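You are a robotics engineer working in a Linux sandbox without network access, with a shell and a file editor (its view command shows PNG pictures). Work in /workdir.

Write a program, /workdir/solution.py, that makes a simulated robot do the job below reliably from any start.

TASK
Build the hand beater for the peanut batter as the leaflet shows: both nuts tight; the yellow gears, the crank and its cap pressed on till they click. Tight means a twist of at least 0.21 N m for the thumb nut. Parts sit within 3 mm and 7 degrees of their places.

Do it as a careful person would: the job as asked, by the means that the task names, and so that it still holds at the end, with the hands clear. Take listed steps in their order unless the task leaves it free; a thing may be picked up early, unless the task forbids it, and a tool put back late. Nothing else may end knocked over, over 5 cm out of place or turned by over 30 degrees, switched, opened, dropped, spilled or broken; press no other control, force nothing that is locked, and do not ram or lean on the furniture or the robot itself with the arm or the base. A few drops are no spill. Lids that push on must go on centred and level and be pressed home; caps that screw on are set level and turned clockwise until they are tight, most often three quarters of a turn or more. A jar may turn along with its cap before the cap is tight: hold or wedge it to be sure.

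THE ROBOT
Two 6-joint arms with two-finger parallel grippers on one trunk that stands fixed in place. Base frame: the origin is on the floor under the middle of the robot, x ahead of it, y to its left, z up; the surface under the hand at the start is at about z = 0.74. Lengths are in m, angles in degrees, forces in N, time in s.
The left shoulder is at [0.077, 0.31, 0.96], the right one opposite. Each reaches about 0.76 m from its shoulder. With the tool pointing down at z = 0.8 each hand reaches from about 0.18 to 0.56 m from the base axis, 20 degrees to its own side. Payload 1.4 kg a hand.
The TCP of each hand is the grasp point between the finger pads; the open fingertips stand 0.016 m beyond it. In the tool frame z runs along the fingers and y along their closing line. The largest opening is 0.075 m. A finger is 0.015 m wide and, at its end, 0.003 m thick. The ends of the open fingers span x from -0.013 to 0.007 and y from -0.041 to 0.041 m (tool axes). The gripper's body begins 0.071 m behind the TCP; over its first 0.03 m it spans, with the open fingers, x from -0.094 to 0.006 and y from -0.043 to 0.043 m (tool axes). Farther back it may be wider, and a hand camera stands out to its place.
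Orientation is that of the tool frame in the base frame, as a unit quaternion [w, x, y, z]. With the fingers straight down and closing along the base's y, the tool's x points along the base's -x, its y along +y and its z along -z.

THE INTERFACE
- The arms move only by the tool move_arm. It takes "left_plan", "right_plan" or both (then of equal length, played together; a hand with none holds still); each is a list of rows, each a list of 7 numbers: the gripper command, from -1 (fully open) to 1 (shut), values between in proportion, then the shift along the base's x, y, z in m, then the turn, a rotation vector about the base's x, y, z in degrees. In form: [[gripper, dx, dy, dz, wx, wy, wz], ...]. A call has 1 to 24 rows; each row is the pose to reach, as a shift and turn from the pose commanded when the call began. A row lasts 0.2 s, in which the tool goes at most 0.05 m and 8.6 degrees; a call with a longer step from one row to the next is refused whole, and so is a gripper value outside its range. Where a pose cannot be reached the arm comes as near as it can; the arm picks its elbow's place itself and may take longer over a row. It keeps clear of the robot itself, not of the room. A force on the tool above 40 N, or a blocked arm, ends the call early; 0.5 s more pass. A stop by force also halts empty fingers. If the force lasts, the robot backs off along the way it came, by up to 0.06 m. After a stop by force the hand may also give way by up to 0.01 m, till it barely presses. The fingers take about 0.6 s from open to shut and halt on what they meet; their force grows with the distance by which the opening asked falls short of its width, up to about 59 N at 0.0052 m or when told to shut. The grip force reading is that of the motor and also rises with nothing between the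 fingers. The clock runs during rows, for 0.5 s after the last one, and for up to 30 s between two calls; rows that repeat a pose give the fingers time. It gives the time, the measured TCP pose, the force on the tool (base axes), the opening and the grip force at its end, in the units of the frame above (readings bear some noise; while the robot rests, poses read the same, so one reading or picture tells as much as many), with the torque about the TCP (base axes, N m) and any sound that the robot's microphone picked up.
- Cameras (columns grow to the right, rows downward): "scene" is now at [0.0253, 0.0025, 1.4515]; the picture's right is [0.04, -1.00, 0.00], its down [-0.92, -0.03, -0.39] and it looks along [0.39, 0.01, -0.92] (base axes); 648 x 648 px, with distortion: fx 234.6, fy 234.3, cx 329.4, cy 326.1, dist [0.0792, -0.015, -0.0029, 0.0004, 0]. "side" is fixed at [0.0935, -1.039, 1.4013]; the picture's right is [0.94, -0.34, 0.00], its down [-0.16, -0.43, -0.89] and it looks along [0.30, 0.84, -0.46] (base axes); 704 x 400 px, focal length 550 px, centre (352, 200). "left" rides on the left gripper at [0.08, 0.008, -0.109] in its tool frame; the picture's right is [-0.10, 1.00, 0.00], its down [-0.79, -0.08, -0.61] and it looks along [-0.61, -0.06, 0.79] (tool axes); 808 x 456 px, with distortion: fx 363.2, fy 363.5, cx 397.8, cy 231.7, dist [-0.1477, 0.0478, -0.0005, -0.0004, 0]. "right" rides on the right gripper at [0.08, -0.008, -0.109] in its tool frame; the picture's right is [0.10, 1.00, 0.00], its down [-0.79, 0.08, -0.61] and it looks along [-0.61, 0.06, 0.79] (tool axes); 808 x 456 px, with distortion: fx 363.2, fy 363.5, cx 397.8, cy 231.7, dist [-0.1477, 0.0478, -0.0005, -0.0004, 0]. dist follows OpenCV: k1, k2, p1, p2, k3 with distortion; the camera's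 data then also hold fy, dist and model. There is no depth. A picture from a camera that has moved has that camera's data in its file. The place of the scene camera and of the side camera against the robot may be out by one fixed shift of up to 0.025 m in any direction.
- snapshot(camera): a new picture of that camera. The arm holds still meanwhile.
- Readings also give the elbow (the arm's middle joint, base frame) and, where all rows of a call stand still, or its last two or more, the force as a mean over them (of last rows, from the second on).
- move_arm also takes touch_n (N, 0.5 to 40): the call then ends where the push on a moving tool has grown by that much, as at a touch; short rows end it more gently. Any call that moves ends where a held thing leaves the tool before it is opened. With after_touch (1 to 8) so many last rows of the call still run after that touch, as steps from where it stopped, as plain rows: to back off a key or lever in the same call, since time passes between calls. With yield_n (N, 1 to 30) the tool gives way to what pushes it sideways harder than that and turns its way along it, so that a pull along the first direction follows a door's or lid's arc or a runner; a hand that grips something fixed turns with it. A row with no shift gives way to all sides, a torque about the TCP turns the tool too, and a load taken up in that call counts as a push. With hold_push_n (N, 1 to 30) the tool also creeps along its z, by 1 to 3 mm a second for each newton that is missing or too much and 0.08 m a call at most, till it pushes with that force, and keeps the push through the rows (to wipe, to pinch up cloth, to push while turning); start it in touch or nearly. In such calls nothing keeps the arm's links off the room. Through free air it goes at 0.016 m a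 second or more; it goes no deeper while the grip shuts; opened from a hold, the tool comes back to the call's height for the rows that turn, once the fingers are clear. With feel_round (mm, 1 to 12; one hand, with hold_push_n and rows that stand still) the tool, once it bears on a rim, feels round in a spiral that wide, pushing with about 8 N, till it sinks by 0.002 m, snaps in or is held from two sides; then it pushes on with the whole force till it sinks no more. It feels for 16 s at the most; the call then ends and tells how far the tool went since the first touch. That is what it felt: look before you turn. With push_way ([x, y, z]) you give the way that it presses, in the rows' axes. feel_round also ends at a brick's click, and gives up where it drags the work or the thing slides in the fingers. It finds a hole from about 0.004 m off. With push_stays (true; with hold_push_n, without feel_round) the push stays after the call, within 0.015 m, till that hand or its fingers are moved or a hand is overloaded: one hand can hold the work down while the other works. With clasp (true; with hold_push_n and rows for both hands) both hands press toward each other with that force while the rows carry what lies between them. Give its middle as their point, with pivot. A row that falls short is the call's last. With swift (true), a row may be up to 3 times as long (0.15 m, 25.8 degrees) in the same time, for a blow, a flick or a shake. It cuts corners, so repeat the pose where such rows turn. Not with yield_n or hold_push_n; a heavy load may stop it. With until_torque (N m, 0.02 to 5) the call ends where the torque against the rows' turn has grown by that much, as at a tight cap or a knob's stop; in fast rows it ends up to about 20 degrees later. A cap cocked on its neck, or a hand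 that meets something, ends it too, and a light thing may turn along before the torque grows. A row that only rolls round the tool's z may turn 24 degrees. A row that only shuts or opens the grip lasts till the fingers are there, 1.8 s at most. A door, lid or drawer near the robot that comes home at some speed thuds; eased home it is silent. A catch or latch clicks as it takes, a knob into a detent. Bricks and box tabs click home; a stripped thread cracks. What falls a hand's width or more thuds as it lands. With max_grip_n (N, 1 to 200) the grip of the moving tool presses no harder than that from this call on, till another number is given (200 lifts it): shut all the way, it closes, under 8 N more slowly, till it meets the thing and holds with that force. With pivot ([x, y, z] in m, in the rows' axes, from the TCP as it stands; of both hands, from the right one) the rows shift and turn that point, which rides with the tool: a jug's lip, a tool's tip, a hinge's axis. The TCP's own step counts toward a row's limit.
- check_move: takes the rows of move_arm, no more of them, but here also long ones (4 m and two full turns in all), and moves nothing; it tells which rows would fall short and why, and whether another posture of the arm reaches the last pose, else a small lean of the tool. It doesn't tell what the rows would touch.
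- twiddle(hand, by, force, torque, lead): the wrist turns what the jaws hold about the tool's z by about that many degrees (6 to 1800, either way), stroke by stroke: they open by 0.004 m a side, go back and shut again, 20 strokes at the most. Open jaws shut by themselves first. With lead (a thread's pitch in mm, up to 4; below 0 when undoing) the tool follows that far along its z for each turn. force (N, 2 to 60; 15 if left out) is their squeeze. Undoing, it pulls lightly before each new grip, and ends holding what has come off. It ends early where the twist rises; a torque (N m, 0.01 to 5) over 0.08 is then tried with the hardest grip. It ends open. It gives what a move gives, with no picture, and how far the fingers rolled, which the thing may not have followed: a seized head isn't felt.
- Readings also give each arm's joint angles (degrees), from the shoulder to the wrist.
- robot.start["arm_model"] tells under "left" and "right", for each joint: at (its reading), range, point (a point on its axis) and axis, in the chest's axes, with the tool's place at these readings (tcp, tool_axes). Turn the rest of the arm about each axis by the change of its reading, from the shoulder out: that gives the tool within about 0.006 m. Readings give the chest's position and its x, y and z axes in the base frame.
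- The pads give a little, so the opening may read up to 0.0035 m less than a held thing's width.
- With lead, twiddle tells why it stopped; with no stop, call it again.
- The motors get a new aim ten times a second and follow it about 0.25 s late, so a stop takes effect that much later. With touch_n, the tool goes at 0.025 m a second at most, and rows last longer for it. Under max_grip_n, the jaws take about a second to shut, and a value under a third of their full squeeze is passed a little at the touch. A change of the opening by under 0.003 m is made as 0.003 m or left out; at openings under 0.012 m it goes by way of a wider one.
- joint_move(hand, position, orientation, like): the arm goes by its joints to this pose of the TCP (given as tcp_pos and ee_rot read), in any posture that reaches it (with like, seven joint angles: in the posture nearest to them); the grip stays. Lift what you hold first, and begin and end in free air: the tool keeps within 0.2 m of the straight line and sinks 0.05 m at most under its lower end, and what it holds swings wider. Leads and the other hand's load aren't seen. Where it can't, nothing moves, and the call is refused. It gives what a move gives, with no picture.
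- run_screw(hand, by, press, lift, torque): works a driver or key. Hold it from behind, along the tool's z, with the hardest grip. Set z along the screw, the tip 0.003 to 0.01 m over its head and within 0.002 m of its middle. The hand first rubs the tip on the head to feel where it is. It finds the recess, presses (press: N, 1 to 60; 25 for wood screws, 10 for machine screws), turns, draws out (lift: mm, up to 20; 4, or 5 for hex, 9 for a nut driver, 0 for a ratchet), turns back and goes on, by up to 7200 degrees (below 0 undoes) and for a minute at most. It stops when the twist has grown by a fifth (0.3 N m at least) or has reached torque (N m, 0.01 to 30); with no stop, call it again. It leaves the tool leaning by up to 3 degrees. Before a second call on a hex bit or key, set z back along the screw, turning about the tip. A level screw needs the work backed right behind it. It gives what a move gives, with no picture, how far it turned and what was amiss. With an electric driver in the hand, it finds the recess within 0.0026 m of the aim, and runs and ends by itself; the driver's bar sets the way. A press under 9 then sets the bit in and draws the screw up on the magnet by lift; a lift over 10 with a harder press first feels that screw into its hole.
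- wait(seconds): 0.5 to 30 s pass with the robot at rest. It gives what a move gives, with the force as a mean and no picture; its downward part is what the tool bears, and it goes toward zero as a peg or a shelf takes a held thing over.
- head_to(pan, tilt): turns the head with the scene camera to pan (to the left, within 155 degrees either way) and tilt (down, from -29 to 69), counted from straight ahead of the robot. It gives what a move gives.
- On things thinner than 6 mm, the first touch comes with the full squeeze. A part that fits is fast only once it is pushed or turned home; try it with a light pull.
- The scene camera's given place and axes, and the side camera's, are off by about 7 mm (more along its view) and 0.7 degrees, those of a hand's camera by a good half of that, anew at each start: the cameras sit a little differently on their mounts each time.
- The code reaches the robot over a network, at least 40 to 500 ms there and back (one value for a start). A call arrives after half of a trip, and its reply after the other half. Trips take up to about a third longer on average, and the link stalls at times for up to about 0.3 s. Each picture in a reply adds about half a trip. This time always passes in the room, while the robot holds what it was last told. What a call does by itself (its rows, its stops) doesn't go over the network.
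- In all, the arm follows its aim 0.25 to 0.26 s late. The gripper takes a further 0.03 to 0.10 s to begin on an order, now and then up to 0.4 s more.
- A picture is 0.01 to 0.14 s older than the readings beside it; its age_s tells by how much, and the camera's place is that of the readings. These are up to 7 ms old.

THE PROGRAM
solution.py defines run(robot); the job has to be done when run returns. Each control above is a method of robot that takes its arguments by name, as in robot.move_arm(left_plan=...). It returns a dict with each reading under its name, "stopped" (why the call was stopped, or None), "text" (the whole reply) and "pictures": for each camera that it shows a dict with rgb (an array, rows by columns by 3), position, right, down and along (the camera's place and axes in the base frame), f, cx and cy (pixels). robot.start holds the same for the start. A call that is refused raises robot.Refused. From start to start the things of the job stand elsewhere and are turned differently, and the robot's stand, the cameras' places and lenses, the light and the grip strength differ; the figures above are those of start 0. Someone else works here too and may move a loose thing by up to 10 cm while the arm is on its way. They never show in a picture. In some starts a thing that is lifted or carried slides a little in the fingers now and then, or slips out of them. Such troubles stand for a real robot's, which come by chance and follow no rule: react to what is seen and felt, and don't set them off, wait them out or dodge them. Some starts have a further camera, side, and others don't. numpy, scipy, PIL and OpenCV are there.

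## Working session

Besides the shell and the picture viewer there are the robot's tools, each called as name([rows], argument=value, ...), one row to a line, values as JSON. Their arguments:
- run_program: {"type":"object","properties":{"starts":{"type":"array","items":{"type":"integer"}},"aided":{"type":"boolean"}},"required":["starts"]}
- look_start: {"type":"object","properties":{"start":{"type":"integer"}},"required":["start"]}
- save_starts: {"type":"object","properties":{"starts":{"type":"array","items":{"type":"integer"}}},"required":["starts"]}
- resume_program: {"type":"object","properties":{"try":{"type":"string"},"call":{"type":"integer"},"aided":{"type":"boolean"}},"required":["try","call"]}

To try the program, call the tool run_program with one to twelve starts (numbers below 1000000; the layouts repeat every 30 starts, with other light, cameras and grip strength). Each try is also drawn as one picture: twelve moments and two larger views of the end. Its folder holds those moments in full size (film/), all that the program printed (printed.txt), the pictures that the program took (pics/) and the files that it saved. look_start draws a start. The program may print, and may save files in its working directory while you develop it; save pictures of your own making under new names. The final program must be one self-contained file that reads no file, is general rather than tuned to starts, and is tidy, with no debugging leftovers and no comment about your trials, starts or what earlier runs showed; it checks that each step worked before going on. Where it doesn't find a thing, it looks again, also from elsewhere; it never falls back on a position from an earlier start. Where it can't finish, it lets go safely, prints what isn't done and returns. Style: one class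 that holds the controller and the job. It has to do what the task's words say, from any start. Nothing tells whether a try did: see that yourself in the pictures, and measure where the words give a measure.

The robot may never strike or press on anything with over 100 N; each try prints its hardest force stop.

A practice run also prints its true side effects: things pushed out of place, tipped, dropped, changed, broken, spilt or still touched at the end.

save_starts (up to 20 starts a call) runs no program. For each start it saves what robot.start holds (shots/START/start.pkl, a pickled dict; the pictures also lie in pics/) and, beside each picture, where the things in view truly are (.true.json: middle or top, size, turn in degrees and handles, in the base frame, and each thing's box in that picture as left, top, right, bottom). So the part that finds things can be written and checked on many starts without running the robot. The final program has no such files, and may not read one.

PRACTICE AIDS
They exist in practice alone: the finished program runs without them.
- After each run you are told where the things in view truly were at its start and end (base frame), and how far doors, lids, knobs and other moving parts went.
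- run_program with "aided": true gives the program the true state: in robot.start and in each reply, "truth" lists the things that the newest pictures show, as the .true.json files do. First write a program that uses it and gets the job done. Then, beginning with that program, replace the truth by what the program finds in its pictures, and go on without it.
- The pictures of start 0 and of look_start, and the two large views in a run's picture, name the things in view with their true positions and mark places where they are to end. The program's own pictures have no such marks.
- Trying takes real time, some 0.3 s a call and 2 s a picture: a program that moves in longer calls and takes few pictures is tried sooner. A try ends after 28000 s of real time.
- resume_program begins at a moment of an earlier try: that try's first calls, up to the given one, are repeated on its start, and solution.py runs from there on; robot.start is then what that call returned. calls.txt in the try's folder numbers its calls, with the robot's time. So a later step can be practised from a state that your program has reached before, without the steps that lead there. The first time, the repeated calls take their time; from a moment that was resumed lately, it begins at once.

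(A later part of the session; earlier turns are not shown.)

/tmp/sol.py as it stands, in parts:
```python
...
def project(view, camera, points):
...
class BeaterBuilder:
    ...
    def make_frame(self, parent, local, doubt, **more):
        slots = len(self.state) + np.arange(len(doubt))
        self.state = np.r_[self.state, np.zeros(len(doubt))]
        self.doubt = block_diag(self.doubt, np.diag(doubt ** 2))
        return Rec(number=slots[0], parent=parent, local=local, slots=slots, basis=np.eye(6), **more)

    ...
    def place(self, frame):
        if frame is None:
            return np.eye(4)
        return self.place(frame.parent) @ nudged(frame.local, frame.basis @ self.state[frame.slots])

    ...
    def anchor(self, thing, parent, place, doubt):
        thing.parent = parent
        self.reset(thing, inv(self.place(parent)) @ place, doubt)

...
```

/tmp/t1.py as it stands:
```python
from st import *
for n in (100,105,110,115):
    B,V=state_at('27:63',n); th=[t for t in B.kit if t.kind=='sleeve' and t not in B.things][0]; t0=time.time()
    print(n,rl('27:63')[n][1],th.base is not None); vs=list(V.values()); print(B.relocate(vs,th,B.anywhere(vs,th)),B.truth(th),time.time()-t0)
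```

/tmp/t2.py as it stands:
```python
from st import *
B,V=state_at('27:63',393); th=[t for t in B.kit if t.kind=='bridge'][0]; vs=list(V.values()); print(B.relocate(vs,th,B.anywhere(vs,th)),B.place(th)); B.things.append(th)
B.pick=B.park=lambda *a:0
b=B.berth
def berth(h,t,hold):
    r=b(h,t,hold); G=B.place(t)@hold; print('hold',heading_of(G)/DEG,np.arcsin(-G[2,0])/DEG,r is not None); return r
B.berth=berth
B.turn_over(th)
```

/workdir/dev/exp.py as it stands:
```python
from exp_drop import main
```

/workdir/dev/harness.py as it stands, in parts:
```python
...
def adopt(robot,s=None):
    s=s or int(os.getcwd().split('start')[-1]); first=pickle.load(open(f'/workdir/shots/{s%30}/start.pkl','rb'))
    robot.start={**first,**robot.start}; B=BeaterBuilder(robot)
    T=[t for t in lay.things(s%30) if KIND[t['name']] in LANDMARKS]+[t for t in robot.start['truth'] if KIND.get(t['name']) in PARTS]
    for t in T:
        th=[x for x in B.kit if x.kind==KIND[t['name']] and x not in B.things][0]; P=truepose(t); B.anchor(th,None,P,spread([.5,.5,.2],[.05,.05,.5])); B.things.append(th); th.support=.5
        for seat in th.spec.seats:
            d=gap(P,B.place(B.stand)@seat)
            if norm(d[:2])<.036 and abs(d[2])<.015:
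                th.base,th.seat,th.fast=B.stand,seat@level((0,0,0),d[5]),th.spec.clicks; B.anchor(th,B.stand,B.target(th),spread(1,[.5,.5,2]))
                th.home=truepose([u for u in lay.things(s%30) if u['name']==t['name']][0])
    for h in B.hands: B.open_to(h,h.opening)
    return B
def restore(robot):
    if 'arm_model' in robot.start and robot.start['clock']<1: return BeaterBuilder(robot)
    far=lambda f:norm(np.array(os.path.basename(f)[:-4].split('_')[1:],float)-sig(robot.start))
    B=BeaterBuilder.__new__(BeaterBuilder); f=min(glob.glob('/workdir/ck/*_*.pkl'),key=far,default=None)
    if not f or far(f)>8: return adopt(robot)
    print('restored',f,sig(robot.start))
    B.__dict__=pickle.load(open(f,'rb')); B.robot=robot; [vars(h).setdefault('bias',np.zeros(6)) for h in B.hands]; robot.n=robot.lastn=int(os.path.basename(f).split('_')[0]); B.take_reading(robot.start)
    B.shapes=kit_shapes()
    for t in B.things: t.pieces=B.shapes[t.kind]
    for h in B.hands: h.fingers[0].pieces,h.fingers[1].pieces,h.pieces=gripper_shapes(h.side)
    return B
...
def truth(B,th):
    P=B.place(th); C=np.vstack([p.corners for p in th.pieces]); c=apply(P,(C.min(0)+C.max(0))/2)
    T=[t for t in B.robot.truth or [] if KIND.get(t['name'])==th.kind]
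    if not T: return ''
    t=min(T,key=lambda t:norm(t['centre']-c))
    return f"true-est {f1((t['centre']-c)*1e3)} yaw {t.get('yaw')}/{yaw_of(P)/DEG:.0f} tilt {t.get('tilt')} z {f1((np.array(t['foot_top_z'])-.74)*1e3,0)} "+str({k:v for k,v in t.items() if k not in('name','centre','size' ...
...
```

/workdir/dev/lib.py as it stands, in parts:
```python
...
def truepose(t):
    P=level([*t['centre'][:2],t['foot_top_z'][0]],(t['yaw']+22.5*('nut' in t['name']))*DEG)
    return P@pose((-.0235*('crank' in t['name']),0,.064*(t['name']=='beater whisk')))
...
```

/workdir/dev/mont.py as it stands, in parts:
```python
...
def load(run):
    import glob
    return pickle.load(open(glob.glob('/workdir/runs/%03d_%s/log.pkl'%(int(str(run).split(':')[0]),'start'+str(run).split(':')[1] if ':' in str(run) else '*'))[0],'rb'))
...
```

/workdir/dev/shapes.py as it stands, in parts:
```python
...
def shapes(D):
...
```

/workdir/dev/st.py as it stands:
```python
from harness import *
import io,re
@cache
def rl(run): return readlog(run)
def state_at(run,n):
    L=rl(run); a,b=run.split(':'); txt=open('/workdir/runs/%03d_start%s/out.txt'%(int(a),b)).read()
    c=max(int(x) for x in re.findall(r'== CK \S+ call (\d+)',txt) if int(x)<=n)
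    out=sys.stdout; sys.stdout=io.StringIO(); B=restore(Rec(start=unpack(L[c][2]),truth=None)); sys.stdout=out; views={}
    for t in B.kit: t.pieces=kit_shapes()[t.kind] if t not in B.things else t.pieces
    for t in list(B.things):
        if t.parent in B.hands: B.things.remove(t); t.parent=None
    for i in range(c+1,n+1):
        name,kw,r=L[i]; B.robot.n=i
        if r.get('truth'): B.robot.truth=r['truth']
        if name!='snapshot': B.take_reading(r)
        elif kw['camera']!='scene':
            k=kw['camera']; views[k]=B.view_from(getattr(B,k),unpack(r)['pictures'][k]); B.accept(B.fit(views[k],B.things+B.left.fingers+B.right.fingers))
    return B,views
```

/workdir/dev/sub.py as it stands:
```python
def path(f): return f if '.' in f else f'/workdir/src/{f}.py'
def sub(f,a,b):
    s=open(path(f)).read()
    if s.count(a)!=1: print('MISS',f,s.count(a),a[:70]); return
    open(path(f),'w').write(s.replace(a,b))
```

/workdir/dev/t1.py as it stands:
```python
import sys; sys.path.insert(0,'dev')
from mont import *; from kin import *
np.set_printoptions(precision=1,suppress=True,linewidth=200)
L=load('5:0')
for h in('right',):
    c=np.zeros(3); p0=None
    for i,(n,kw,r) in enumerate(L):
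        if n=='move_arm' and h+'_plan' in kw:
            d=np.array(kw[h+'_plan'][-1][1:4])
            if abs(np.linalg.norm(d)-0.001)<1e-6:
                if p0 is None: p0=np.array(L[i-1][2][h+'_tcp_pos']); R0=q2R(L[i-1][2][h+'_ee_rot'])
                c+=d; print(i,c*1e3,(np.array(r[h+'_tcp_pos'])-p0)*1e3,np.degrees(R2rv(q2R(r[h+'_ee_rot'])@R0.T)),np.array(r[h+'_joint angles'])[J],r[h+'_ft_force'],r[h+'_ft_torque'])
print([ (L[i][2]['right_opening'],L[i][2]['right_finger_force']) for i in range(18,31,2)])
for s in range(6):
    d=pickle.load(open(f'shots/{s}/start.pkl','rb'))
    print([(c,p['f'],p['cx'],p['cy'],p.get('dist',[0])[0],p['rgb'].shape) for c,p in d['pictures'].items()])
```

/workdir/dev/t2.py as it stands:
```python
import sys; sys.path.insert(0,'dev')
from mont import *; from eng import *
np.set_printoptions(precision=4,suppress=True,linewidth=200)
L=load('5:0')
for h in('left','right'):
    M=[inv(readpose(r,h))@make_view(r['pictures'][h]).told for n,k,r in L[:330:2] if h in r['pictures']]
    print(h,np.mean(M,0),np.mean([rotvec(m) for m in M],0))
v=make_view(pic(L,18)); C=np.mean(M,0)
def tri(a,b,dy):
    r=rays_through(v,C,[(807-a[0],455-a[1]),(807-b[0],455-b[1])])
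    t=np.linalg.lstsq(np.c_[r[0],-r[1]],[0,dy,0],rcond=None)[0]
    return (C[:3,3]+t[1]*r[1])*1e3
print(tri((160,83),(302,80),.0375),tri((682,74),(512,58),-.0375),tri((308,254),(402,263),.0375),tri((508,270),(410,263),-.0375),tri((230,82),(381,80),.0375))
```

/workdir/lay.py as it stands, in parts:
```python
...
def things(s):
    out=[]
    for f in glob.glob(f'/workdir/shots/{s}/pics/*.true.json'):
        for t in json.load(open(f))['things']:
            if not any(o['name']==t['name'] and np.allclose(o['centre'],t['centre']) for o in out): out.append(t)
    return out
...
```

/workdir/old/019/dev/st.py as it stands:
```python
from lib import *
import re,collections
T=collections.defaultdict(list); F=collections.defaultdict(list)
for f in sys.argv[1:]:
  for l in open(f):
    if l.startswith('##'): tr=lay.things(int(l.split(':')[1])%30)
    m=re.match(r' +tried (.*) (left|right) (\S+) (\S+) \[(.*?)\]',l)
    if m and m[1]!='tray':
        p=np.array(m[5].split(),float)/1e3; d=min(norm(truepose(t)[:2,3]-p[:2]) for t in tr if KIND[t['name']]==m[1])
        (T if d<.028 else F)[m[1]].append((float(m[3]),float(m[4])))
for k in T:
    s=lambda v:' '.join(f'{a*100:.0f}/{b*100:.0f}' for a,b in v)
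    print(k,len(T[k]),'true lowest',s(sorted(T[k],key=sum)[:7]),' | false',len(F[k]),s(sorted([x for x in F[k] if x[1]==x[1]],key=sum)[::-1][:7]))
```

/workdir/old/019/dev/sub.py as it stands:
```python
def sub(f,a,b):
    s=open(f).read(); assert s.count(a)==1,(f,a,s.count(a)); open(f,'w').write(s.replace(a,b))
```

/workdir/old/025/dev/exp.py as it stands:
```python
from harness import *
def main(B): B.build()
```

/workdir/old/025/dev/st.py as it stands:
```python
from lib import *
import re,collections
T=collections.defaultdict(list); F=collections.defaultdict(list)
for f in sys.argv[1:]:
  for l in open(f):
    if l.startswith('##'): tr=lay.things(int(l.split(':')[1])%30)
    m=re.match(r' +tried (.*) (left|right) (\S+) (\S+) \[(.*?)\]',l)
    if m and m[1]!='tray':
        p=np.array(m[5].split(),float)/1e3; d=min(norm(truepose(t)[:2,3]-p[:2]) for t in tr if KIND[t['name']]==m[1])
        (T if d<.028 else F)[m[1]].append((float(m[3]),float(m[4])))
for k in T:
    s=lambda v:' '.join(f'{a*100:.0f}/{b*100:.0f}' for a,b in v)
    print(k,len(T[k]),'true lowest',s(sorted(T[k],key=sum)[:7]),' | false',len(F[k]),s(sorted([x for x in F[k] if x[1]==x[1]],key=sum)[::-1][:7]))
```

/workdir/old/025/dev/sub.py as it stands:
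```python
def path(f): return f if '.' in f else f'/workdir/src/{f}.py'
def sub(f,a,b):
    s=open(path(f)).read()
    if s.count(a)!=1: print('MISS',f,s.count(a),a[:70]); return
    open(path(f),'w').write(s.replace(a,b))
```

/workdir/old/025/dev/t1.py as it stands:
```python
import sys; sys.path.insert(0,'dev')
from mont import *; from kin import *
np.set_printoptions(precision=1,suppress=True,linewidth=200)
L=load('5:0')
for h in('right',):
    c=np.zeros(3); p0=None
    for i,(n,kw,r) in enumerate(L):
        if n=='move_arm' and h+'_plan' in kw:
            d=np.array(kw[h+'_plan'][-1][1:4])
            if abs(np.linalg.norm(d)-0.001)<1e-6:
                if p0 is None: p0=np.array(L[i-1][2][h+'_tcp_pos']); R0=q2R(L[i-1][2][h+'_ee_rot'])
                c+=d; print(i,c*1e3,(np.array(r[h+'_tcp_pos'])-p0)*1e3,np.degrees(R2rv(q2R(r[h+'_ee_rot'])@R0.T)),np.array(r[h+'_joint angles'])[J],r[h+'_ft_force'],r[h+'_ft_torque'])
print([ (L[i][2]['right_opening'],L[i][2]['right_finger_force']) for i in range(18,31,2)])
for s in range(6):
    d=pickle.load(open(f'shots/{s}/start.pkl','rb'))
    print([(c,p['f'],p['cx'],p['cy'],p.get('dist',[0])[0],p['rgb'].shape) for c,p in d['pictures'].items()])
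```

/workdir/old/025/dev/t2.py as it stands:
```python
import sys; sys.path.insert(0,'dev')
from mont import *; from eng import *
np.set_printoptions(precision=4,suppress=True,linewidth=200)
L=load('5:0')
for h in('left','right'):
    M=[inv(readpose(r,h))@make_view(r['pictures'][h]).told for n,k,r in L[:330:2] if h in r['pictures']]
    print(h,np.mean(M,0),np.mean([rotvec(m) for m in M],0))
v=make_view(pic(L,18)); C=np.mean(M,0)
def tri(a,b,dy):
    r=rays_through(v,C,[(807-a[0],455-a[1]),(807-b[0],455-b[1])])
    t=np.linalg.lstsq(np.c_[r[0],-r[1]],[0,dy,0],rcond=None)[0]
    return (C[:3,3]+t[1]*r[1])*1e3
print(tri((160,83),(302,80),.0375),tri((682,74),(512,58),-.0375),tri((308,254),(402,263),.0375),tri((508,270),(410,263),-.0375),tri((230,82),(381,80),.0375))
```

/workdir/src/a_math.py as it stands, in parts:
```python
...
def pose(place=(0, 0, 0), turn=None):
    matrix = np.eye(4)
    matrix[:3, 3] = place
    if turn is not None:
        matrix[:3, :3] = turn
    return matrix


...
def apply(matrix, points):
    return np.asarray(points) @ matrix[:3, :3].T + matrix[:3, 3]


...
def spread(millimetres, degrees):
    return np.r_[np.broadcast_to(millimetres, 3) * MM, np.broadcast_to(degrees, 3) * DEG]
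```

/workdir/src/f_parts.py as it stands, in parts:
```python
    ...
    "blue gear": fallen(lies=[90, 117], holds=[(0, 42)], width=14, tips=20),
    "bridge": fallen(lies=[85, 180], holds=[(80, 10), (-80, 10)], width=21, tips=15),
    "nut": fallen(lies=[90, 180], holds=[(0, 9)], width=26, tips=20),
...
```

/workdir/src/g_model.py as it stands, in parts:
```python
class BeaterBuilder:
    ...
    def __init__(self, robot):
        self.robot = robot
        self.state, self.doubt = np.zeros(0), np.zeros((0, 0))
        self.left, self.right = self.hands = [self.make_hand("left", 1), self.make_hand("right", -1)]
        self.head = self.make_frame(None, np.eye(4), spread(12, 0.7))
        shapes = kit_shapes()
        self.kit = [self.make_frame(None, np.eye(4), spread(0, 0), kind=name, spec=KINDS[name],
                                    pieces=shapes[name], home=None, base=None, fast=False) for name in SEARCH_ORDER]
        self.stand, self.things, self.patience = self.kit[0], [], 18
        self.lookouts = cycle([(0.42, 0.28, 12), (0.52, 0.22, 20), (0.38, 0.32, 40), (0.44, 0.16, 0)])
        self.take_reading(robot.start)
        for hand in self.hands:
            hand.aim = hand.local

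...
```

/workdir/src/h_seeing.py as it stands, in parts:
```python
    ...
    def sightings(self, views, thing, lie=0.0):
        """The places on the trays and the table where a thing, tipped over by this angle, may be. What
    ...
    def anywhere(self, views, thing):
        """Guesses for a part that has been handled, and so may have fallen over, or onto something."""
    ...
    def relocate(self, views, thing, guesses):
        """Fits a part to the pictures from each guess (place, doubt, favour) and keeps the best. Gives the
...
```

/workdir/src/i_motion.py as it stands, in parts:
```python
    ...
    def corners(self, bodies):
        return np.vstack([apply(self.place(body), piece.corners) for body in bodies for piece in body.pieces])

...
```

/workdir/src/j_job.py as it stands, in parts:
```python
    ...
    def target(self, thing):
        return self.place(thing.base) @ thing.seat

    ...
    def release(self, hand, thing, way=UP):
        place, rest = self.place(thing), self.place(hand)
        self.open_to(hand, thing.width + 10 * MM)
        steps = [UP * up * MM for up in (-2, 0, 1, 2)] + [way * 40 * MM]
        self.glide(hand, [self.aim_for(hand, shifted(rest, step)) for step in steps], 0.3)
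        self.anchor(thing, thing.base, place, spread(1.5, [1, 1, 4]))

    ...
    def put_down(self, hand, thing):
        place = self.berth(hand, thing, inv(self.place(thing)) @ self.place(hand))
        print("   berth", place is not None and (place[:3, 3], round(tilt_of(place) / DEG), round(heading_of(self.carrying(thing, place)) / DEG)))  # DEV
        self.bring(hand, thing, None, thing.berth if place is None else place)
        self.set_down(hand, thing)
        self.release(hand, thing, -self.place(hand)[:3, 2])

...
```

```bash
cd /workdir/dev; (python - < /tmp/t1.py > /tmp/a.txt 2>&1 & python - < /tmp/t2.py > /tmp/b.txt 2>&1; wait); cut -c1-170 /tmp/a.txt /tmp/b.txt | tail -70
```

```text
100 {'left_plan': [[-1.0, 0.00034094612660223733, -0.0012105003526906855, 0.0032947525099350505, -0.4276278113764917, -0.40614990863001066, -0.22902929259618193], [-1.0, 
0.20040131776484835 true-est [0.8 -131.7 7.5] yaw 14.0/-1 tilt 92 z [9 35]  13.51392149925232
105 {'left_plan': [[-1.0, 0.0005941763114379328, 0.0006851420711881939, 0.0005153849813962497, 0.08614875045144635, -0.33074634625303434, 0.13344647497909334], [-1.0, 0.0
0.19773334119695682 true-est [-12.6 -30.3 11.3] yaw 14.0/-171 tilt 92 z [9 35]  12.039059400558472
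110 {'left_plan': [[-1.0, -0.0026055239854784196, -0.0007742442977656805, -0.0005633093851613591, -0.10388682762855578, 0.19690998053246517, 0.2192498747740026], [-1.0, -
0.29533083636456964 true-est [130.4 -130.6 5.2] yaw 14.0/165 tilt 92 z [9 35]  11.720348596572876
115 {'left_plan': [[-1.0, -0.00011361710025614702, 0.00038472902255776154, -0.0005062193946649973, 0.09172460206776333, -0.08086638071135802, 0.051494135266881604], [-1.0
0.23955247763379844 true-est [210.9 2.8 -11.4] yaw 14.0/-90 tilt 92 z [9 35]  12.17464566230774
   near bridge 2 0.62+0.18 [  0.58 152.     0.68 219.  ] [ 469. -189.  759.] 85 3 true-est [-8.3 -6.6 -0.3] yaw -88.0/93 tilt 85 z [
   near bridge 3 0.41+0.11 [  0.55 120.     0.34 197.  ] [ 479. -203.  752.] 81 2 true-est [-17.7 7.4 6.6] yaw -88.0/91 tilt 85 z [5
   near bridge 4 0.47+0.11 [  0.57 155.     0.43 211.  ] [ 463. -181.  764.] 83 4 true-est [-1.6 -15.6 -4.9] yaw -88.0/94 tilt 85 z 
   near bridge 5 0.44+0.11 [  0.53 158.     0.4  203.  ] [ 454. -168.  770.] 82 4 true-est [7.6 -28.6 -11.6] yaw -88.0/96 tilt 85 z 
   near bridge 6 0.62+0.16 [  0.59 152.     0.67 219.  ] [ 469. -189.  759.] 85 3 true-est [-8.4 -6.7 -0.3] yaw -88.0/93 tilt 85 z [
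   near bridge 7 0.62+0.09 [  0.59 152.     0.67 219.  ] [ 470. -189.  759.] 85 3 true-est [-8.5 -6.7 -0.2] yaw -88.0/93 tilt 85 z [
   near bridge 8 0.62+0.09 [  0.58 152.     0.67 219.  ] [ 469. -189.  760.] 85 3 true-est [-8.0 -6.6 -0.5] yaw -88.0/93 tilt 85 z [
   near bridge 9 0.51+0.09 [  0.42 172.     0.61 217.  ] [ 461. -189.  765.] 83 -2 true-est [-0.2 -5.0 -6.4] yaw -88.0/83 tilt 85 z [
   near bridge 10 0.37+0.13 [  0.3  127.     0.44 198.  ] [ 479. -189.  750.] 2 -132 true-est [1.6 -5.5 -7.7] yaw -88.0/-86 tilt 85 z [
   near bridge 11 0.41+0.06 [  0.36 109.     0.47 171.  ] [ 504. -187.  732.] 7 -175 true-est [-21.6 -8.1 9.8] yaw -88.0/-87 tilt 85 z 
   near bridge 12 0.38+0.06 [  0.31 130.     0.45 197.  ] [ 477. -189.  751.] 2 -145 true-est [3.7 -5.5 -9.4] yaw -88.0/-86 tilt 85 z [
   near bridge 13 0.34+0.06 [  0.21 106.     0.43 198.  ] [ 464. -190.  761.] 9 -80 true-est [15.9 -2.3 -18.6] yaw -88.0/-76 tilt 85 z
   near bridge 14 0.37+0.05 [  0.31 130.     0.44 196.  ] [ 479. -190.  750.] 2 -153 true-est [1.9 -4.7 -8.0] yaw -88.0/-86 tilt 85 z [
   near bridge 16 0.38-0.02 [  0.31 128.     0.45 197.  ] [ 477. -189.  751.] 2 -130 true-est [3.2 -5.8 -9.0] yaw -88.0/-86 tilt 85 z [
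0.6200858734822026 [[-0.05 -0.09  0.99  0.47]
 [ 1.   -0.01  0.05 -0.19]
 [ 0.    1.    0.09  0.76]
 [ 0.    0.    0.    1.  ]]
hold 3.1339451002768266 -9.56271350540585 False
hold 3.1339451002768266 -4.56271350626254 False
hold 3.133945100276826 0.43728649289266247 False
hold 3.1339451002768266 5.437286492046724 False
hold 3.1339451002768266 10.43728649118659 False
hold 3.1339451002768266 15.437286490298266 False
hold 3.133945100276826 20.437286489365967 False
hold 3.1339451002768266 25.437286488370823 False
hold 3.133945100276826 30.437286487289253 False
hold 3.1339451002768266 35.437286486090464 False
hold 3.1339451002768266 40.437286484732525 False
hold 3.1339451002768266 45.437286483155745 False
hold 3.1339451002768266 50.43728648127151 False
hold 3.1339451002768266 55.43728647894095 False
  > forget bridge true-est [-8.3 -6.6 -0.3] yaw -88.0/93 tilt 85 z [5 36] 
Traceback (most recent call last):
  File "<stdin>", line 8, in <module>
  File "/tmp/all_9094.py", line 1470, in turn_over
    raise LookupError(f"the fallen {thing.kind} lies out of reach")
LookupError: the fallen bridge lies out of reach
```

```bash
cd /workdir/dev; cat > /tmp/t1.py <<'E'
from st import *
L=rl('27:63'); print([(i,L[i][1]['camera'][0]) for i in range(94,131) if L[i][0]=='snapshot']); ims=[]
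for n in (99,104,109,114):
    B,V=state_at('27:63',n); th=[t for t in B.kit if t.kind=='sleeve' and t not in B.things][0]; t0=time.time()
    c=[t for t in B.robot.truth if 'sleeve' in t['name'] and t['tilt']>50][0]['centre']
    vs=list(V.values()); print(n,c,[(round(g.score,2),(apply(g.place,[0,0,.033])*1e3).round()) for g in B.sightings(vs,th,np.pi/2) if g.score>.4])
    print(B.relocate(vs,th,B.anywhere(vs,th)),B.truth(th),time.time()-t0)
    for v in vs:
        p=project(v,B.place(v.camera),np.array(c)); ims.append(cv2.resize(cv2.getRectSubPix(v.rgb,(110,110),tuple(map(float,np.clip(p,0,v.size-1)))),None,fx=3,fy=3))
cv2.imwrite('/workdir/v/m.png',np.vstack([np.hstack(ims[0::2]),np.hstack(ims[1::2])])[:,:,::-1])
E
python - < /tmp/t1.py | cut -c1-250
```

```text
[(97, 's'), (98, 'l'), (99, 'r'), (102, 's'), (103, 'l'), (104, 'r'), (107, 's'), (108, 'l'), (109, 'r'), (112, 's'), (113, 'l'), (114, 'r'), (117, 's'), (118, 'l'), (119, 'r'), (122, 's'), (123, 'l'), (124, 'r'), (127, 's'), (128, 'l'), (129, 'r')]
99 [0.435, 0.199, 0.762] [(np.float64(0.43), array([369., 209., 749.])), (np.float64(0.43), array([348., 209., 749.])), (np.float64(0.42), array([455., 209., 749.])), (np.float64(0.42), array([387., 209., 749.])), (np.float64(0.47), array([451., 223.
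   near sleeve 3 0.50-0.14 [ 0.56 46.    0.54 57.  ] [434. 239. 763.] 92 -81 true-est [-4.4 -7.4 0.2] yaw 14.0/6 tilt 92 z [9 3
   near sleeve 4 0.50-0.14 [ 0.55 49.    0.53 58.  ] [432. 237. 764.] 93 -81 true-est [-1.6 -5.6 -0.2] yaw 14.0/6 tilt 92 z [9 
0.36517000414875855 true-est [-4.4 -7.4 0.2] yaw 14.0/6 tilt 92 z [9 35]  24.878141403198242
104 [0.435, 0.199, 0.762] [(np.float64(0.49), array([230., -16., 749.])), (np.float64(0.46), array([328., -73., 749.])), (np.float64(0.45), array([ 303., -103.,  749.])), (np.float64(0.44), array([229.,  56., 749.])), (np.float64(0.61), array([451., 
   near sleeve 3 0.49-0.06 [ 0.54 57.    0.54 39.  ] [444. 175. 760.] 88 99 true-est [-4.5 -8.6 0.3] yaw 14.0/-170 tilt 92 z [
   near sleeve 4 0.49-0.06 [ 0.55 57.    0.53 39.  ] [441. 172. 762.] 89 98 true-est [-2.1 -6.1 -0.2] yaw 14.0/-171 tilt 92 z 
0.4279509984491339 true-est [-2.1 -6.1 -0.2] yaw 14.0/-171 tilt 92 z [9 35]  22.927059412002563
109 [0.435, 0.199, 0.762] [(np.float64(0.49), array([329., -74., 749.])), (np.float64(0.42), array([446., -73., 749.])), (np.float64(0.42), array([422., -73., 749.])), (np.float64(0.55), array([438., 231., 749.])), (np.float64(0.45), array([438., 247
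   near sleeve 4 0.47-0.10 [ 0.48 66.    0.66 22.  ] [434. 237. 763.] 91 -83 true-est [-3.7 -5.4 -0.3] yaw 14.0/12 tilt 92 z [9
   near sleeve 10 0.49-0.09 [ 0.52 74.    0.61 23.  ] [438. 178. 762.] 89 98 true-est [1.4 -11.7 -0.7] yaw 14.0/-174 tilt 92 z 
   near sleeve 11 0.47-0.09 [ 0.49 75.    0.6  23.  ] [437. 175. 763.] 90 97 true-est [2.8 -9.1 -1.4] yaw 14.0/-175 tilt 92 z [
   near sleeve 20 0.48-0.10 [  nan  0.    0.71 21.  ] [288. 219. 749.] 90 1 true-est [113.9 -20.5 13.0] yaw 14.0/91 tilt 92 z 
0.3957954997388427 true-est [1.4 -11.7 -0.7] yaw 14.0/-174 tilt 92 z [9 35]  21.202876567840576
114 [0.435, 0.199, 0.762] [(np.float64(0.48), array([388., 508., 749.])), (np.float64(0.46), array([331., -77., 749.])), (np.float64(0.45), array([434., 507., 749.])), (np.float64(0.44), array([416., 508., 749.])), (np.float64(0.42), array([ 232., -1
0.2020003492962446 true-est [58.7 -309.3 -1.8] yaw 14.0/91 tilt 92 z [9 35]  20.284322500228882
```

View /workdir/v/m.png

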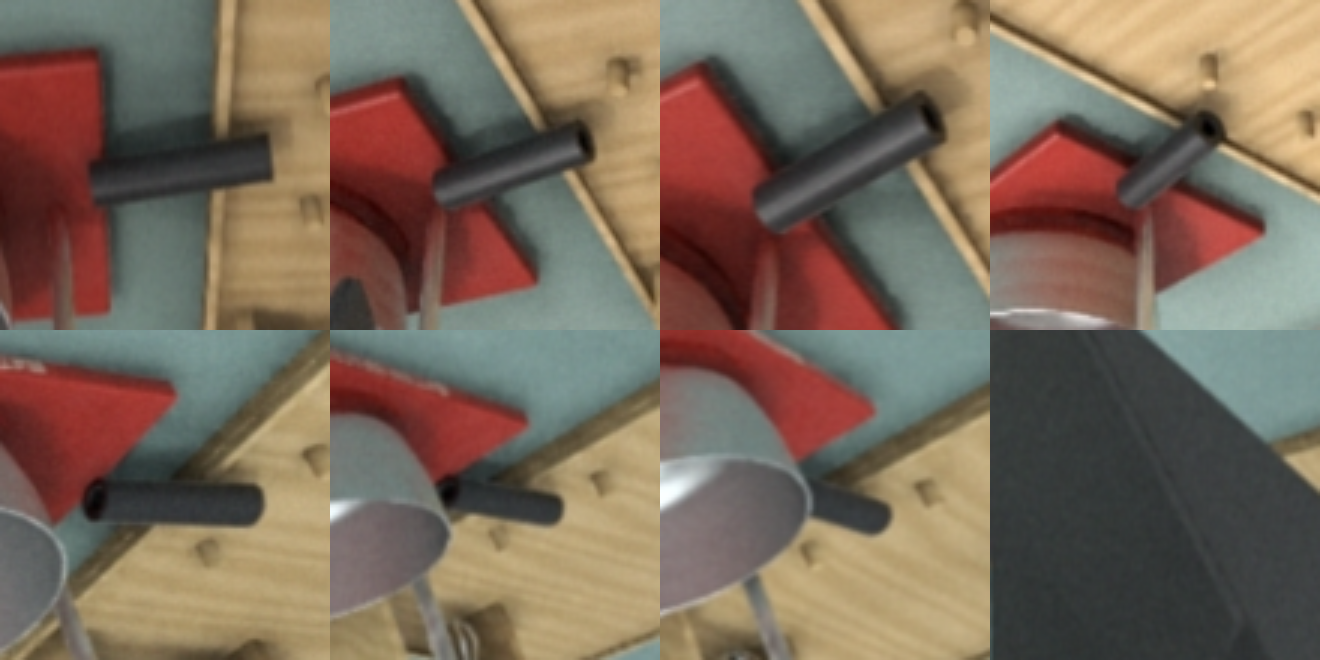

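```bash
cd /workdir/dev; python - <<'E'
from sub import sub
sub('h_seeing','''                if not (astray and (height > 50 * MM or place[0, 3] > self.corners(trays)[:, 0].max())):
''','''                if not astray or height < 50 * MM and 0 < np.mean(self.corners(trays)[:, 0] < place[0, 3]) < 1:
''')
sub('h_seeing','''        """The places on the trays and the table where a thing, tipped over by this angle, may be. What
        seems to lie beyond the trays, or to hang beside them, is a drawing on the leaflet."""
''','''        """The places where a thing, tipped over by this angle, may be. Parts count only on the trays and
        on the table beside them: farther back stands the leaflet with its drawings."""
''')
sub('h_seeing','if rank < 5]','if rank < 7]')
E
cd ..; printf 'from harness import *\ndef main(B): B.build() if B.robot.last["clock"]<1 else B.work()\n' > dev/exp.py; grep -n "CK" runs/025_start86/out.txt | sed -n 8,13p; python - <<'E'
import sys; sys.path.insert(0,'/workdir/dev')
from lib import *
import json
o=[]
for f in sorted(glob.glob(f'/workdir/runs/026_start101/pics/*.json')):
    n,c=os.path.basename(f)[:-5].split('_')
    if c not in MOUNTS: o.append(n+' s'); continue
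    j=json.load(open(f)); T=pose(j['position'],np.array([j['right'],j['down'],j['along']]).T)@inv(MOUNTS[c]); p=apply(T,PAD)
    o.append(f'{n} {c[0]} {(p*1e3).round()}')
print([x for x in o if 490<int(x[:3])<548])
E
sed -n 500,545p runs/026_start101/calls.txt | awk '{printf "%s%s ",$1,substr($4,1,1)}'
```

```text
371:== CK 6 call 247 clock 441.0 pics 98
406:== CK 5 call 271 clock 482.6 pics 108
431:== CK setback call 289 clock 512.6 pics 112
461:== CK setback call 308 clock 561.0 pics 122
487:== CK setback call 328 clock 603.7 pics 133
528:== CK setback call 353 clock 660.4 pics 147
['509 r [483. -16. 886.]', '531 r [482. -16. 886.]']
500m 501m 502m 503m 504m 505s 506m 507m 508m 509m 510m 511m 512m 513m 514s 515m 516m 517m 518m 519m 520m 521m 522m 523m 524m 525m 526s 527m 528s 529m 530m 531s 532m 533m 534s 535m 536m 537m 538m 539m 540s 541s 542s 543m 544m 545s 
```

resume_program(try="025_start86", call=289, aided=true)

```text
start 86: the program ran to its end; ended at 513 s after 0 calls; force stops 0; side effects: none; picture: runs/028_start86/film.png
truly, at the start (base frame, m): beater stand middle [0.506, 0.073, 0.808], turned -69.0 degrees; beater bowl middle [0.412, 0.361, 0.778], turned -86.0 degrees; gear deck middle [0.605, -0.19, 0.771], turned -90.0 degrees; spacer sleeve middle [0.515, 0.264, 0.781], turned -86.0 degrees; beater whisk middle [0.6, 0.336, 0.795], turned -86.0 degrees; spacer sleeve middle [0.456, 0.259, 0.781], turned -86.0 degrees; beater whisk middle [0.605, 0.271, 0.795], turned -86.0 degrees; large gear middle [0.462, -0.125, 0.778], turned -90.0 degrees; gear bridge middle [0.53, -0.19, 0.767], turned -90.0 degrees; small gear middle [0.387, -0.115, 0.758], turned -90.0 degrees; thumb nut middle [0.387, -0.255, 0.755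], turned -90.0 degrees; small gear middle [0.387, -0.185, 0.758], turned -90.0 degrees; thumb nut middle [0.387, -0.315, 0.755], turned -90.0 degrees; beater crank middle [0.462, -0.233, 0.767], turned -90.0 degrees; hub cap middle [0.462, -0.315, 0.755], turned -90.0 degrees; whisk tray middle [0.488, 0.362, 0.778], turned -86.0 degrees
truly, at the end (base frame, m): beater stand middle [0.506, 0.073, 0.808], turned -69.0 degrees; beater bowl middle [0.506, 0.073, 0.782], turned -115.0 degrees; gear deck middle [0.506, 0.073, 0.831], turned -69.0 degrees; spacer sleeve middle [0.477, 0.147, 0.785], turned -142.0 degrees; beater whisk middle [0.52, 0.037, 0.805], turned -116.0 degrees; spacer sleeve middle [0.535, -0.001, 0.785], turned -130.0 degrees; beater whisk middle [0.492, 0.108, 0.805], turned -102.0 degrees; large gear middle [0.506, 0.074, 0.856], turned -68.0 degrees; gear bridge middle [0.532, -0.191, 0.761], turned -85.0 degrees; small gear middle [0.52, 0.037, 0.846], turned -100.0 degrees; thumb nut middle [0.387, -0.255, 0.755], turned -90.0 degrees; small gear middle [0.492, 0.108, 0.846], turned -70.0 degrees; thumb nut middle [0.387, -0.315, 0.755], turned -90.0 degrees; beater crank middle [0.462, -0.233, 0.767], turned -90.0 degrees; hub cap middle [0.462, -0.315, 0.755], turned -90.0 degrees; gear tray middle [0.497, -0.21, 0.749], turned -90.0 degrees
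"clock"]<1 else B.work()
                                                           ~~~~~~^^
  File "/tmp/all_9157.py", line 1525, in work
    self.attempt(self.free_hands, self.chores()[0][1])
    ~~~~~~~~~~~~^^^^^^^^^^^^^^^^^^^^^^^^^^^^^^^^^^^^^^
  File "/tmp/all_9157.py", line 1509, in attempt
    step()
    ~~~~^^
  File "/tmp/all_9157.py", line 1497, in free_hands
    if self.holds(hand, thing):
       ~~~~~~~~~~^^^^^^^^^^^^^
  File "/tmp/all_9157.py", line 1134, in holds
    return hand.grip == 1 and max(thing.width - 4.5 * MM, MM) < hand.opening < thing.width + 4 * MM
                                  ^^^^^^^^^^^
AttributeError: 'types.SimpleNamespace' object has no attribute 'width'

real 0 cpu 0 calls 289 pics 0
```

```bash
cd /workdir/dev; python - <<'E'
from sub import sub
sub('harness.py','''    for t in B.things: t.pieces=B.shapes[t.kind]
''','''    for t in B.kit: t.pieces=B.shapes[t.kind]; t.spec=KINDS[t.kind]; vars(t).setdefault('width',t.spec.width); vars(t).setdefault('base',None); vars(t).setdefault('berth',t.home)
''')
from lib import *
import json
o=[]
for f in sorted(glob.glob(f'/workdir/runs/026_start101/pics/*.json')):
    n,c=os.path.basename(f)[:-5].split('_')
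    if c not in MOUNTS: o.append(n+' s'); continue
    j=json.load(open(f)); T=pose(j['position'],np.array([j['right'],j['down'],j['along']]).T)@inv(MOUNTS[c]); p=apply(T,PAD)
    o.append(f'{n} {c[0]} {(p*1e3).round()}')
S=[l.split()[0] for l in open('/workdir/runs/026_start101/calls.txt') if 'snap' in l]
print([(c,x) for c,x in zip(S[::-1],o[::-1]) if 500<int(c)<545][::-1])
E
```

```text
[('505', '553 r [482. -17. 885.]'), ('514', '563 r [481. -16. 884.]'), ('526', '575 r [ 465. -202.  819.]'), ('528', '577 r [ 461. -206.  791.]'), ('531', '580 r [ 462. -207.  772.]'), ('534', '583 r [ 458. -210.  788.]'), ('540', '590 s'), ('541', '591 l [225. 430. 971.]'), ('542', '592 r [ 218. -427.  973.]')]
```

resume_program(try="025_start86", call=289, aided=true)

```text
start 86: the program ran to its end; ended at 1681 s after 579 calls; force stops 0; side effects: none; picture: runs/029_start86/film.png
truly, at the start (base frame, m): beater stand middle [0.506, 0.073, 0.808], turned -69.0 degrees; beater bowl middle [0.412, 0.361, 0.778], turned -86.0 degrees; gear deck middle [0.605, -0.19, 0.771], turned -90.0 degrees; spacer sleeve middle [0.515, 0.264, 0.781], turned -86.0 degrees; beater whisk middle [0.6, 0.336, 0.795], turned -86.0 degrees; spacer sleeve middle [0.456, 0.259, 0.781], turned -86.0 degrees; beater whisk middle [0.605, 0.271, 0.795], turned -86.0 degrees; large gear middle [0.462, -0.125, 0.778], turned -90.0 degrees; gear bridge middle [0.53, -0.19, 0.767], turned -90.0 degrees; small gear middle [0.387, -0.115, 0.758], turned -90.0 degrees; thumb nut middle [0.387, -0.255, 0.755], turned -90.0 degrees; small gear middle [0.387, -0.185, 0.758], turned -90.0 degrees; thumb nut middle [0.387, -0.315, 0.755], turned -90.0 degrees; beater crank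 middle [0.462, -0.233, 0.767], turned -90.0 degrees; hub cap middle [0.462, -0.315, 0.755], turned -90.0 degrees; whisk tray middle [0.488, 0.362, 0.778], turned -86.0 degrees
truly, at the end (base frame, m): beater stand middle [0.504, 0.072, 0.808], turned -70.0 degrees; beater bowl middle [0.504, 0.072, 0.782], turned -115.0 degrees; gear deck middle [0.504, 0.072, 0.831], turned -70.0 degrees; spacer sleeve middle [0.477, 0.146, 0.785], turned -143.0 degrees; beater whisk middle [0.517, 0.036, 0.805], turned -117.0 degrees; spacer sleeve middle [0.532, -0.003, 0.785], turned -131.0 degrees; beater whisk middle [0.491, 0.107, 0.805], turned -103.0 degrees; large gear middle [0.505, 0.071, 0.857], turned -69.0 degrees; gear bridge middle [0.505, 0.071, 0.845], turned 110.0 degrees; small gear middle [0.517, 0.036, 0.846], turned -101.0 degrees; thumb nut middle [0.532, -0.003, 0.871], turned -79.0 degrees; small gear middle [0.491, 0.107, 0.846], turned -71.0 degrees; thumb nut middle [0.476, 0.146, 0.871], turned -72.0 degrees; beater crank middle [0.515, 0.049, 0.894], turned -66.0 degrees; hub cap middle [0.505, 0.071, 0.901], turned -45.0 degrees; whisk tray middle [0.487, 0.362, 0.778], turned -86.0 degrees
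real 2022 cpu 227 calls 868 pics 124
```

```bash
cd /workdir; grep -E "CK|Setback|forget|berth|grasp|held|down|confirm|Traceback|Error|built|Not done|plan" runs/029_start86/out.txt | cut -c1-130 | sed -E 's/true-est //' | head -70
```

```text
  > forget bridge [-6.7 -9.7 -147.0] yaw -85.0/-90 tilt 85 z [5 36] 
   grasp 85 5 0 -0.45 85
   grasp 90 5 5 0.43 85
   grasp 95 5 10 0.68 85
   grasp 100 5 15 0.79 85
   grasp 105 5 20 0.91 85
   grasp 110 5 25 0.99 85
  >306 confirm 0.58 [-13.8 -9.8 0.5] yaw -85.0/95 tilt 85 z [5 36] 
  >308 confirm 0.53 [-13.8 -9.8 0.3] yaw -85.0/95 tilt 85 z [5 36] 
  >310 confirm 0.52 [-13.5 -9.7 0.3] yaw -85.0/96 tilt 85 z [5 36] 
  >313 held bridge [0.5 0.1 0.5 -0.5 -0.3 -0.1] [-13.8 -9.6 0.1] yaw -85.0/95 tilt 86 z [16 48] 
== CK 5 call 314 clock 589.9 pics 12
   berth (array([ 0.47, -0.2 ,  0.76]), 85, 100)
  >325 down bridge [0.6 -0.3 3.3 0.2 -0.2 0.0] 
  > forget bridge [-14.4 -9.4 0.1] yaw 9.0/-170 tilt 85 z [5 36] 
   grasp -40 -80 45 -0.31 8
   grasp -45 -80 40 0.23 8
   grasp 65 100 20 -0.94 15
   grasp -50 -80 35 0.61 15
   grasp 70 100 15 -0.69 85
   grasp -55 -80 30 0.71 85
  >344 confirm 0.74 [-15.1 -8.5 0.2] yaw 9.0/-170 tilt 85 z [5 36] 
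  >346 confirm 0.69 [-15.1 -8.3 0.2] yaw 9.0/-171 tilt 85 z [5 36] 
  >348 confirm 0.63 [-15.0 -8.4 0.1] yaw 9.0/-171 tilt 85 z [5 36] 
  >351 held bridge [-0.0 -0.2 0.5 0.3 0.2 -0.2] [-14.5 -7.9 0.1] yaw 9.0/-169 tilt 85 z [17 53] 
== CK 5 call 352 clock 686.2 pics 28
   berth (array([ 0.39, -0.29,  0.75]), 15, -50)
  >365 down bridge [-0.5 0.9 1.4 0.6 -0.2 0.2] 
  > forget bridge [-31.9 9.9 -5.1] yaw 43.0/-140 tilt 65 z [-3 47] 
   grasp -35 -46 31 -0.86 0
   grasp -40 -46 26 -0.03 8
   grasp -45 -46 21 0.33 8
   grasp -50 -46 16 0.44 15
   grasp -55 -46 11 0.55 85
   grasp -60 -46 6 0.67 85
  >383 confirm 0.73 [-16.2 -7.9 0.1] yaw 43.0/-138 tilt 65 z [-3 47] 
  >385 confirm 0.63 [-16.3 -7.7 0.1] yaw 43.0/-138 tilt 65 z [-3 47] 
  >387 confirm 0.55 [-16.1 -7.5 0.3] yaw 43.0/-138 tilt 65 z [-3 47] 
  > forget nut [-12.2 -13.8 -0.2] yaw -91.0/-89 tilt 0 z [8 22] 
  >390 held bridge [-0.9 -0.2 -0.0 0.3 0.2 0.5] [-16.0 -7.6 -0.0] yaw 43.0/-137 tilt 64 z [17 64] 
== CK 5 call 391 clock 783.1 pics 44
   berth (array([ 0.39, -0.3 ,  0.75]), 8, -40)
  >403 down bridge [1.2 1.1 0.8 0.4 -0.8 0.5] 
  > forget bridge [-16.7 -4.7 -0.7] yaw 49.0/-130 tilt 13 z [-1 51] 
   plan bridge right -1.44 [ 45. -17.  50. 112.]
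  >420 confirm 0.79 [-15.6 -8.2 0.5] yaw 49.0/-130 tilt 3 z [0 47] 
  >422 confirm 0.67 [-15.1 -7.8 0.3] yaw 49.0/-130 tilt 3 z [0 47] 
  >425 confirm 0.51 [-14.3 -7.3 0.4] yaw 49.0/-130 tilt 3 z [0 47] 
  >428 held bridge [-0.6 0.8 -0.2 0.2 0.2 0.4] [-13.7 -7.2 -0.8] yaw 49.0/-130 tilt 2 z [20 61] 
  >442 down bridge [-1.8 -1.2 1.3 -0.1 0.2 0.0] 
== CK 4 call 446 clock 902.6 pics 66
   plan nut right 0.88 [45.  0.  1. 45.]
  >449 confirm 0.60 [-16.0 -8.1 -0.2] yaw -90.0/-89 tilt 0 z [8 22] 
  >451 confirm 0.68 [-15.3 -8.1 -0.2] yaw -90.0/-89 tilt 0 z [8 22] 
  >455 confirm 0.62 [-15.1 -8.3 -0.2] yaw -90.0/-89 tilt 0 z [8 22] 
  >458 held nut [-0.3 -0.0 0.3 0.1 -0.4 0.1] [-14.2 -8.3 -0.5] yaw -90.0/-89 tilt 0 z [30 44] 
  >469 down nut [-1.0 -0.3 0.1 0.1 -0.1 -0.1] 
== CK 4 call 473 clock 950.0 pics 76
  >476 confirm 0.62 [-10.1 -10.3 -0.9] yaw -46.0/-46 tilt 0 z [131 145] 
== CK 3 call 561 clock 1150.6 pics 82
   plan nut right 1.38 [35.  0.  1. 30.]
  >563 confirm 0.64 [-14.7 -8.5 -0.1] yaw -91.0/-90 tilt 0 z [8 22] 
  >565 confirm 0.61 [-14.5 -8.7 -0.1] yaw -91.0/-90 tilt 0 z [8 22] 
  >568 confirm 0.61 [-14.1 -8.7 -0.1] yaw -91.0/-90 tilt 0 z [8 22] 
  >571 held nut [-0.1 0.0 0.0 -0.1 -0.4 0.0] [-14.7 -8.1 -0.6] yaw -91.0/-90 tilt 0 z [28 42] 
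  >582 down nut [-1.0 0.2 -0.4 -0.0 0.3 0.2] 
== CK 3 call 586 clock 1193.1 pics 92
  >589 confirm 0.62 [-10.8 -10.8 -1.0] yaw -61.0/-60 tilt 0 z [131 145] 
== CK 2 call 806 clock 1562.8 pics 104
   plan crank right 1.3 [40.  0. 15. 36.]
```

```bash
cd /workdir/dev; python - <<'E'
from sub import sub
sub('j_job','self.release(hand, thing, -self.place(hand)[:3, 2])','self.release(hand, thing, -self.place(hand)[:3, 2] * [1.2, 1.2, 0.25])')
sub('f_parts','width=21, tips=15)','width=21, tips=12)')
sub('harness.py','''        for seat in th.spec.seats:
            d=gap''','''        if (t.get('tilt') or 0)>30: B.things.remove(th); th.home=truepose([u for u in lay.things(s%30) if u['name']==t['name']][0]); continue
        for seat in th.spec.seats:
            d=gap''')
E
```

```text
(no output)
```

resume_program(try="026_start101", call=539, aided=true)

```text
start 101: the program ran to its end; ended at 958 s after 7 calls; force stops 1, the hardest at 40 N; side effects: beat nut0 is still touched; picture: runs/030_start101/film.png
truly, at the start (base frame, m): beater stand middle [0.488, 0.058, 0.808], turned -90.0 degrees; beater bowl middle [0.421, 0.383, 0.778], turned -89.0 degrees; gear deck middle [0.605, -0.19, 0.771], turned -90.0 degrees; spacer sleeve middle [0.517, 0.279, 0.781], turned -89.0 degrees; beater whisk middle [0.606, 0.346, 0.795], turned -89.0 degrees; spacer sleeve middle [0.457, 0.279, 0.781], turned -89.0 degrees; beater whisk middle [0.607, 0.281, 0.795], turned -89.0 degrees; large gear middle [0.462, -0.125, 0.778], turned -90.0 degrees; gear bridge middle [0.53, -0.19, 0.767], turned -90.0 degrees; small gear middle [0.387, -0.115, 0.758], turned -90.0 degrees; thumb nut middle [0.387, -0.255, 0.755], turned -90.0 degrees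; small gear middle [0.387, -0.185, 0.758], turned -90.0 degrees; thumb nut middle [0.387, -0.315, 0.755], turned -90.0 degrees; beater crank middle [0.462, -0.233, 0.767], turned -90.0 degrees; hub cap middle [0.462, -0.315, 0.755], turned -90.0 degrees; whisk tray middle [0.496, 0.379, 0.778], turned -89.0 degrees
truly, at the end (base frame, m): beater stand middle [0.487, 0.058, 0.808], turned -90.0 degrees; beater bowl middle [0.487, 0.058, 0.782], turned -134.0 degrees; gear deck middle [0.487, 0.057, 0.831], turned -91.0 degrees; spacer sleeve middle [0.488, 0.137, 0.785], turned -164.0 degrees; beater whisk middle [0.486, 0.019, 0.805], turned -144.0 degrees; spacer sleeve middle [0.486, -0.023, 0.785], turned -153.0 degrees; beater whisk middle [0.487, 0.094, 0.805], turned -126.0 degrees; large gear middle [0.487, 0.057, 0.856], turned -70.0 degrees; gear bridge middle [0.488, 0.057, 0.845], turned -91.0 degrees; small gear middle [0.487, 0.094, 0.846], turned -61.0 degrees; thumb nut middle [0.488, 0.138, 0.871], turned -74.0 degrees; small gear middle [0.486, 0.019, 0.846], turned -60.0 degrees; thumb nut middle [0.487, -0.022, 0.871], turned -89.0 degrees; beater crank middle [0.457, -0.201, 0.758], turned -71.0 degrees; hub cap middle [0.462, -0.315, 0.755], turned -90.0 degrees; whisk tray middle [0.495, 0.379, 0.778], turned -89.0 degrees
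", line 1525, in work
    self.attempt(self.free_hands, self.chores()[0][1])
    ~~~~~~~~~~~~^^^^^^^^^^^^^^^^^^^^^^^^^^^^^^^^^^^^^^
  File "/tmp/all_9366.py", line 1509, in attempt
    step()
    ~~~~^^
  File "/tmp/all_9366.py", line 1386, in screw
    self.check_hold(hand, nut)
    ~~~~~~~~~~~~~~~^^^^^^^^^^^
  File "/tmp/all_9366.py", line 1137, in check_hold
    if not self.holds(hand, thing):
           ~~~~~~~~~~^^^^^^^^^^^^^
  File "/tmp/all_9366.py", line 1134, in holds
    return hand.grip == 1 and max(thing.width - 4.5 * MM, MM) < hand.opening < thing.width + 4 * MM
                                  ^^^^^^^^^^^
AttributeError: 'types.SimpleNamespace' object has no attribute 'width'

real 16 cpu 4 calls 7 pics 2
```

```bash
cd /workdir/dev; python - <<'E'
from sub import sub
sub('g_model','''        self.kit = [self.make_frame(None, np.eye(4), spread(0, 0), kind=name, spec=KINDS[name],
                                    pieces=shapes[name], home=None, base=None, fast=False) for name in SEARCH_ORDER]
''','''        self.kit = [self.make_frame(None, np.eye(4), spread(0, 0), kind=name, spec=KINDS[name], pieces=shapes[name],
                                    width=KINDS[name].width, home=None, base=None, fast=False)
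                    for name in SEARCH_ORDER]
''')
sub('harness.py',"th.spec.clicks; B.anchor(th,B.stand,B.target(th),","th.spec.clicks or th.kind=='nut' and d[2]<-.005; B.anchor(th,B.stand,P,")
E
```

```text
(no output)
```

resume_program(try="026_start101", call=539, aided=true)

```text
start 101: the program ran to its end; ended at 1283 s after 149 calls; force stops 0; side effects: none; picture: runs/031_start101/film.png
truly, at the start (base frame, m): beater stand middle [0.488, 0.058, 0.808], turned -90.0 degrees; beater bowl middle [0.421, 0.383, 0.778], turned -89.0 degrees; gear deck middle [0.605, -0.19, 0.771], turned -90.0 degrees; spacer sleeve middle [0.517, 0.279, 0.781], turned -89.0 degrees; beater whisk middle [0.606, 0.346, 0.795], turned -89.0 degrees; spacer sleeve middle [0.457, 0.279, 0.781], turned -89.0 degrees; beater whisk middle [0.607, 0.281, 0.795], turned -89.0 degrees; large gear middle [0.462, -0.125, 0.778], turned -90.0 degrees; gear bridge middle [0.53, -0.19, 0.767], turned -90.0 degrees; small gear middle [0.387, -0.115, 0.758], turned -90.0 degrees; thumb nut middle [0.387, -0.255, 0.755], turned -90.0 degrees; small gear middle [0.387, -0.185, 0.758], turned -90.0 degrees; thumb nut middle [0.387, -0.315, 0.755], turned -90.0 degrees; beater crank middle [0.462, -0.233, 0.767], turned -90.0 degrees; hub cap middle [0.462, -0.315, 0.755], turned -90.0 degrees; whisk tray middle [0.496, 0.379, 0.778], turned -89.0 degrees
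truly, at the end (base frame, m): beater stand middle [0.487, 0.057, 0.808], turned -90.0 degrees; beater bowl middle [0.487, 0.058, 0.782], turned -134.0 degrees; gear deck middle [0.487, 0.057, 0.831], turned -91.0 degrees; spacer sleeve middle [0.488, 0.137, 0.785], turned -164.0 degrees; beater whisk middle [0.486, 0.019, 0.805], turned -145.0 degrees; spacer sleeve middle [0.486, -0.023, 0.785], turned -153.0 degrees; beater whisk middle [0.487, 0.094, 0.805], turned -126.0 degrees; large gear middle [0.487, 0.056, 0.857], turned -69.0 degrees; gear bridge middle [0.488, 0.057, 0.845], turned -91.0 degrees; small gear middle [0.486, 0.094, 0.846], turned -61.0 degrees; thumb nut middle [0.488, 0.137, 0.871], turned -74.0 degrees; small gear middle [0.486, 0.019, 0.846], turned -61.0 degrees; thumb nut middle [0.487, -0.023, 0.871], turned -89.0 degrees; beater crank middle [0.487, 0.033, 0.894], turned -90.0 degrees; hub cap middle [0.487, 0.056, 0.9], turned -45.0 degrees; whisk tray middle [0.495, 0.379, 0.778], turned -89.0 degrees
real 503 cpu 175 calls 149 pics 56
```

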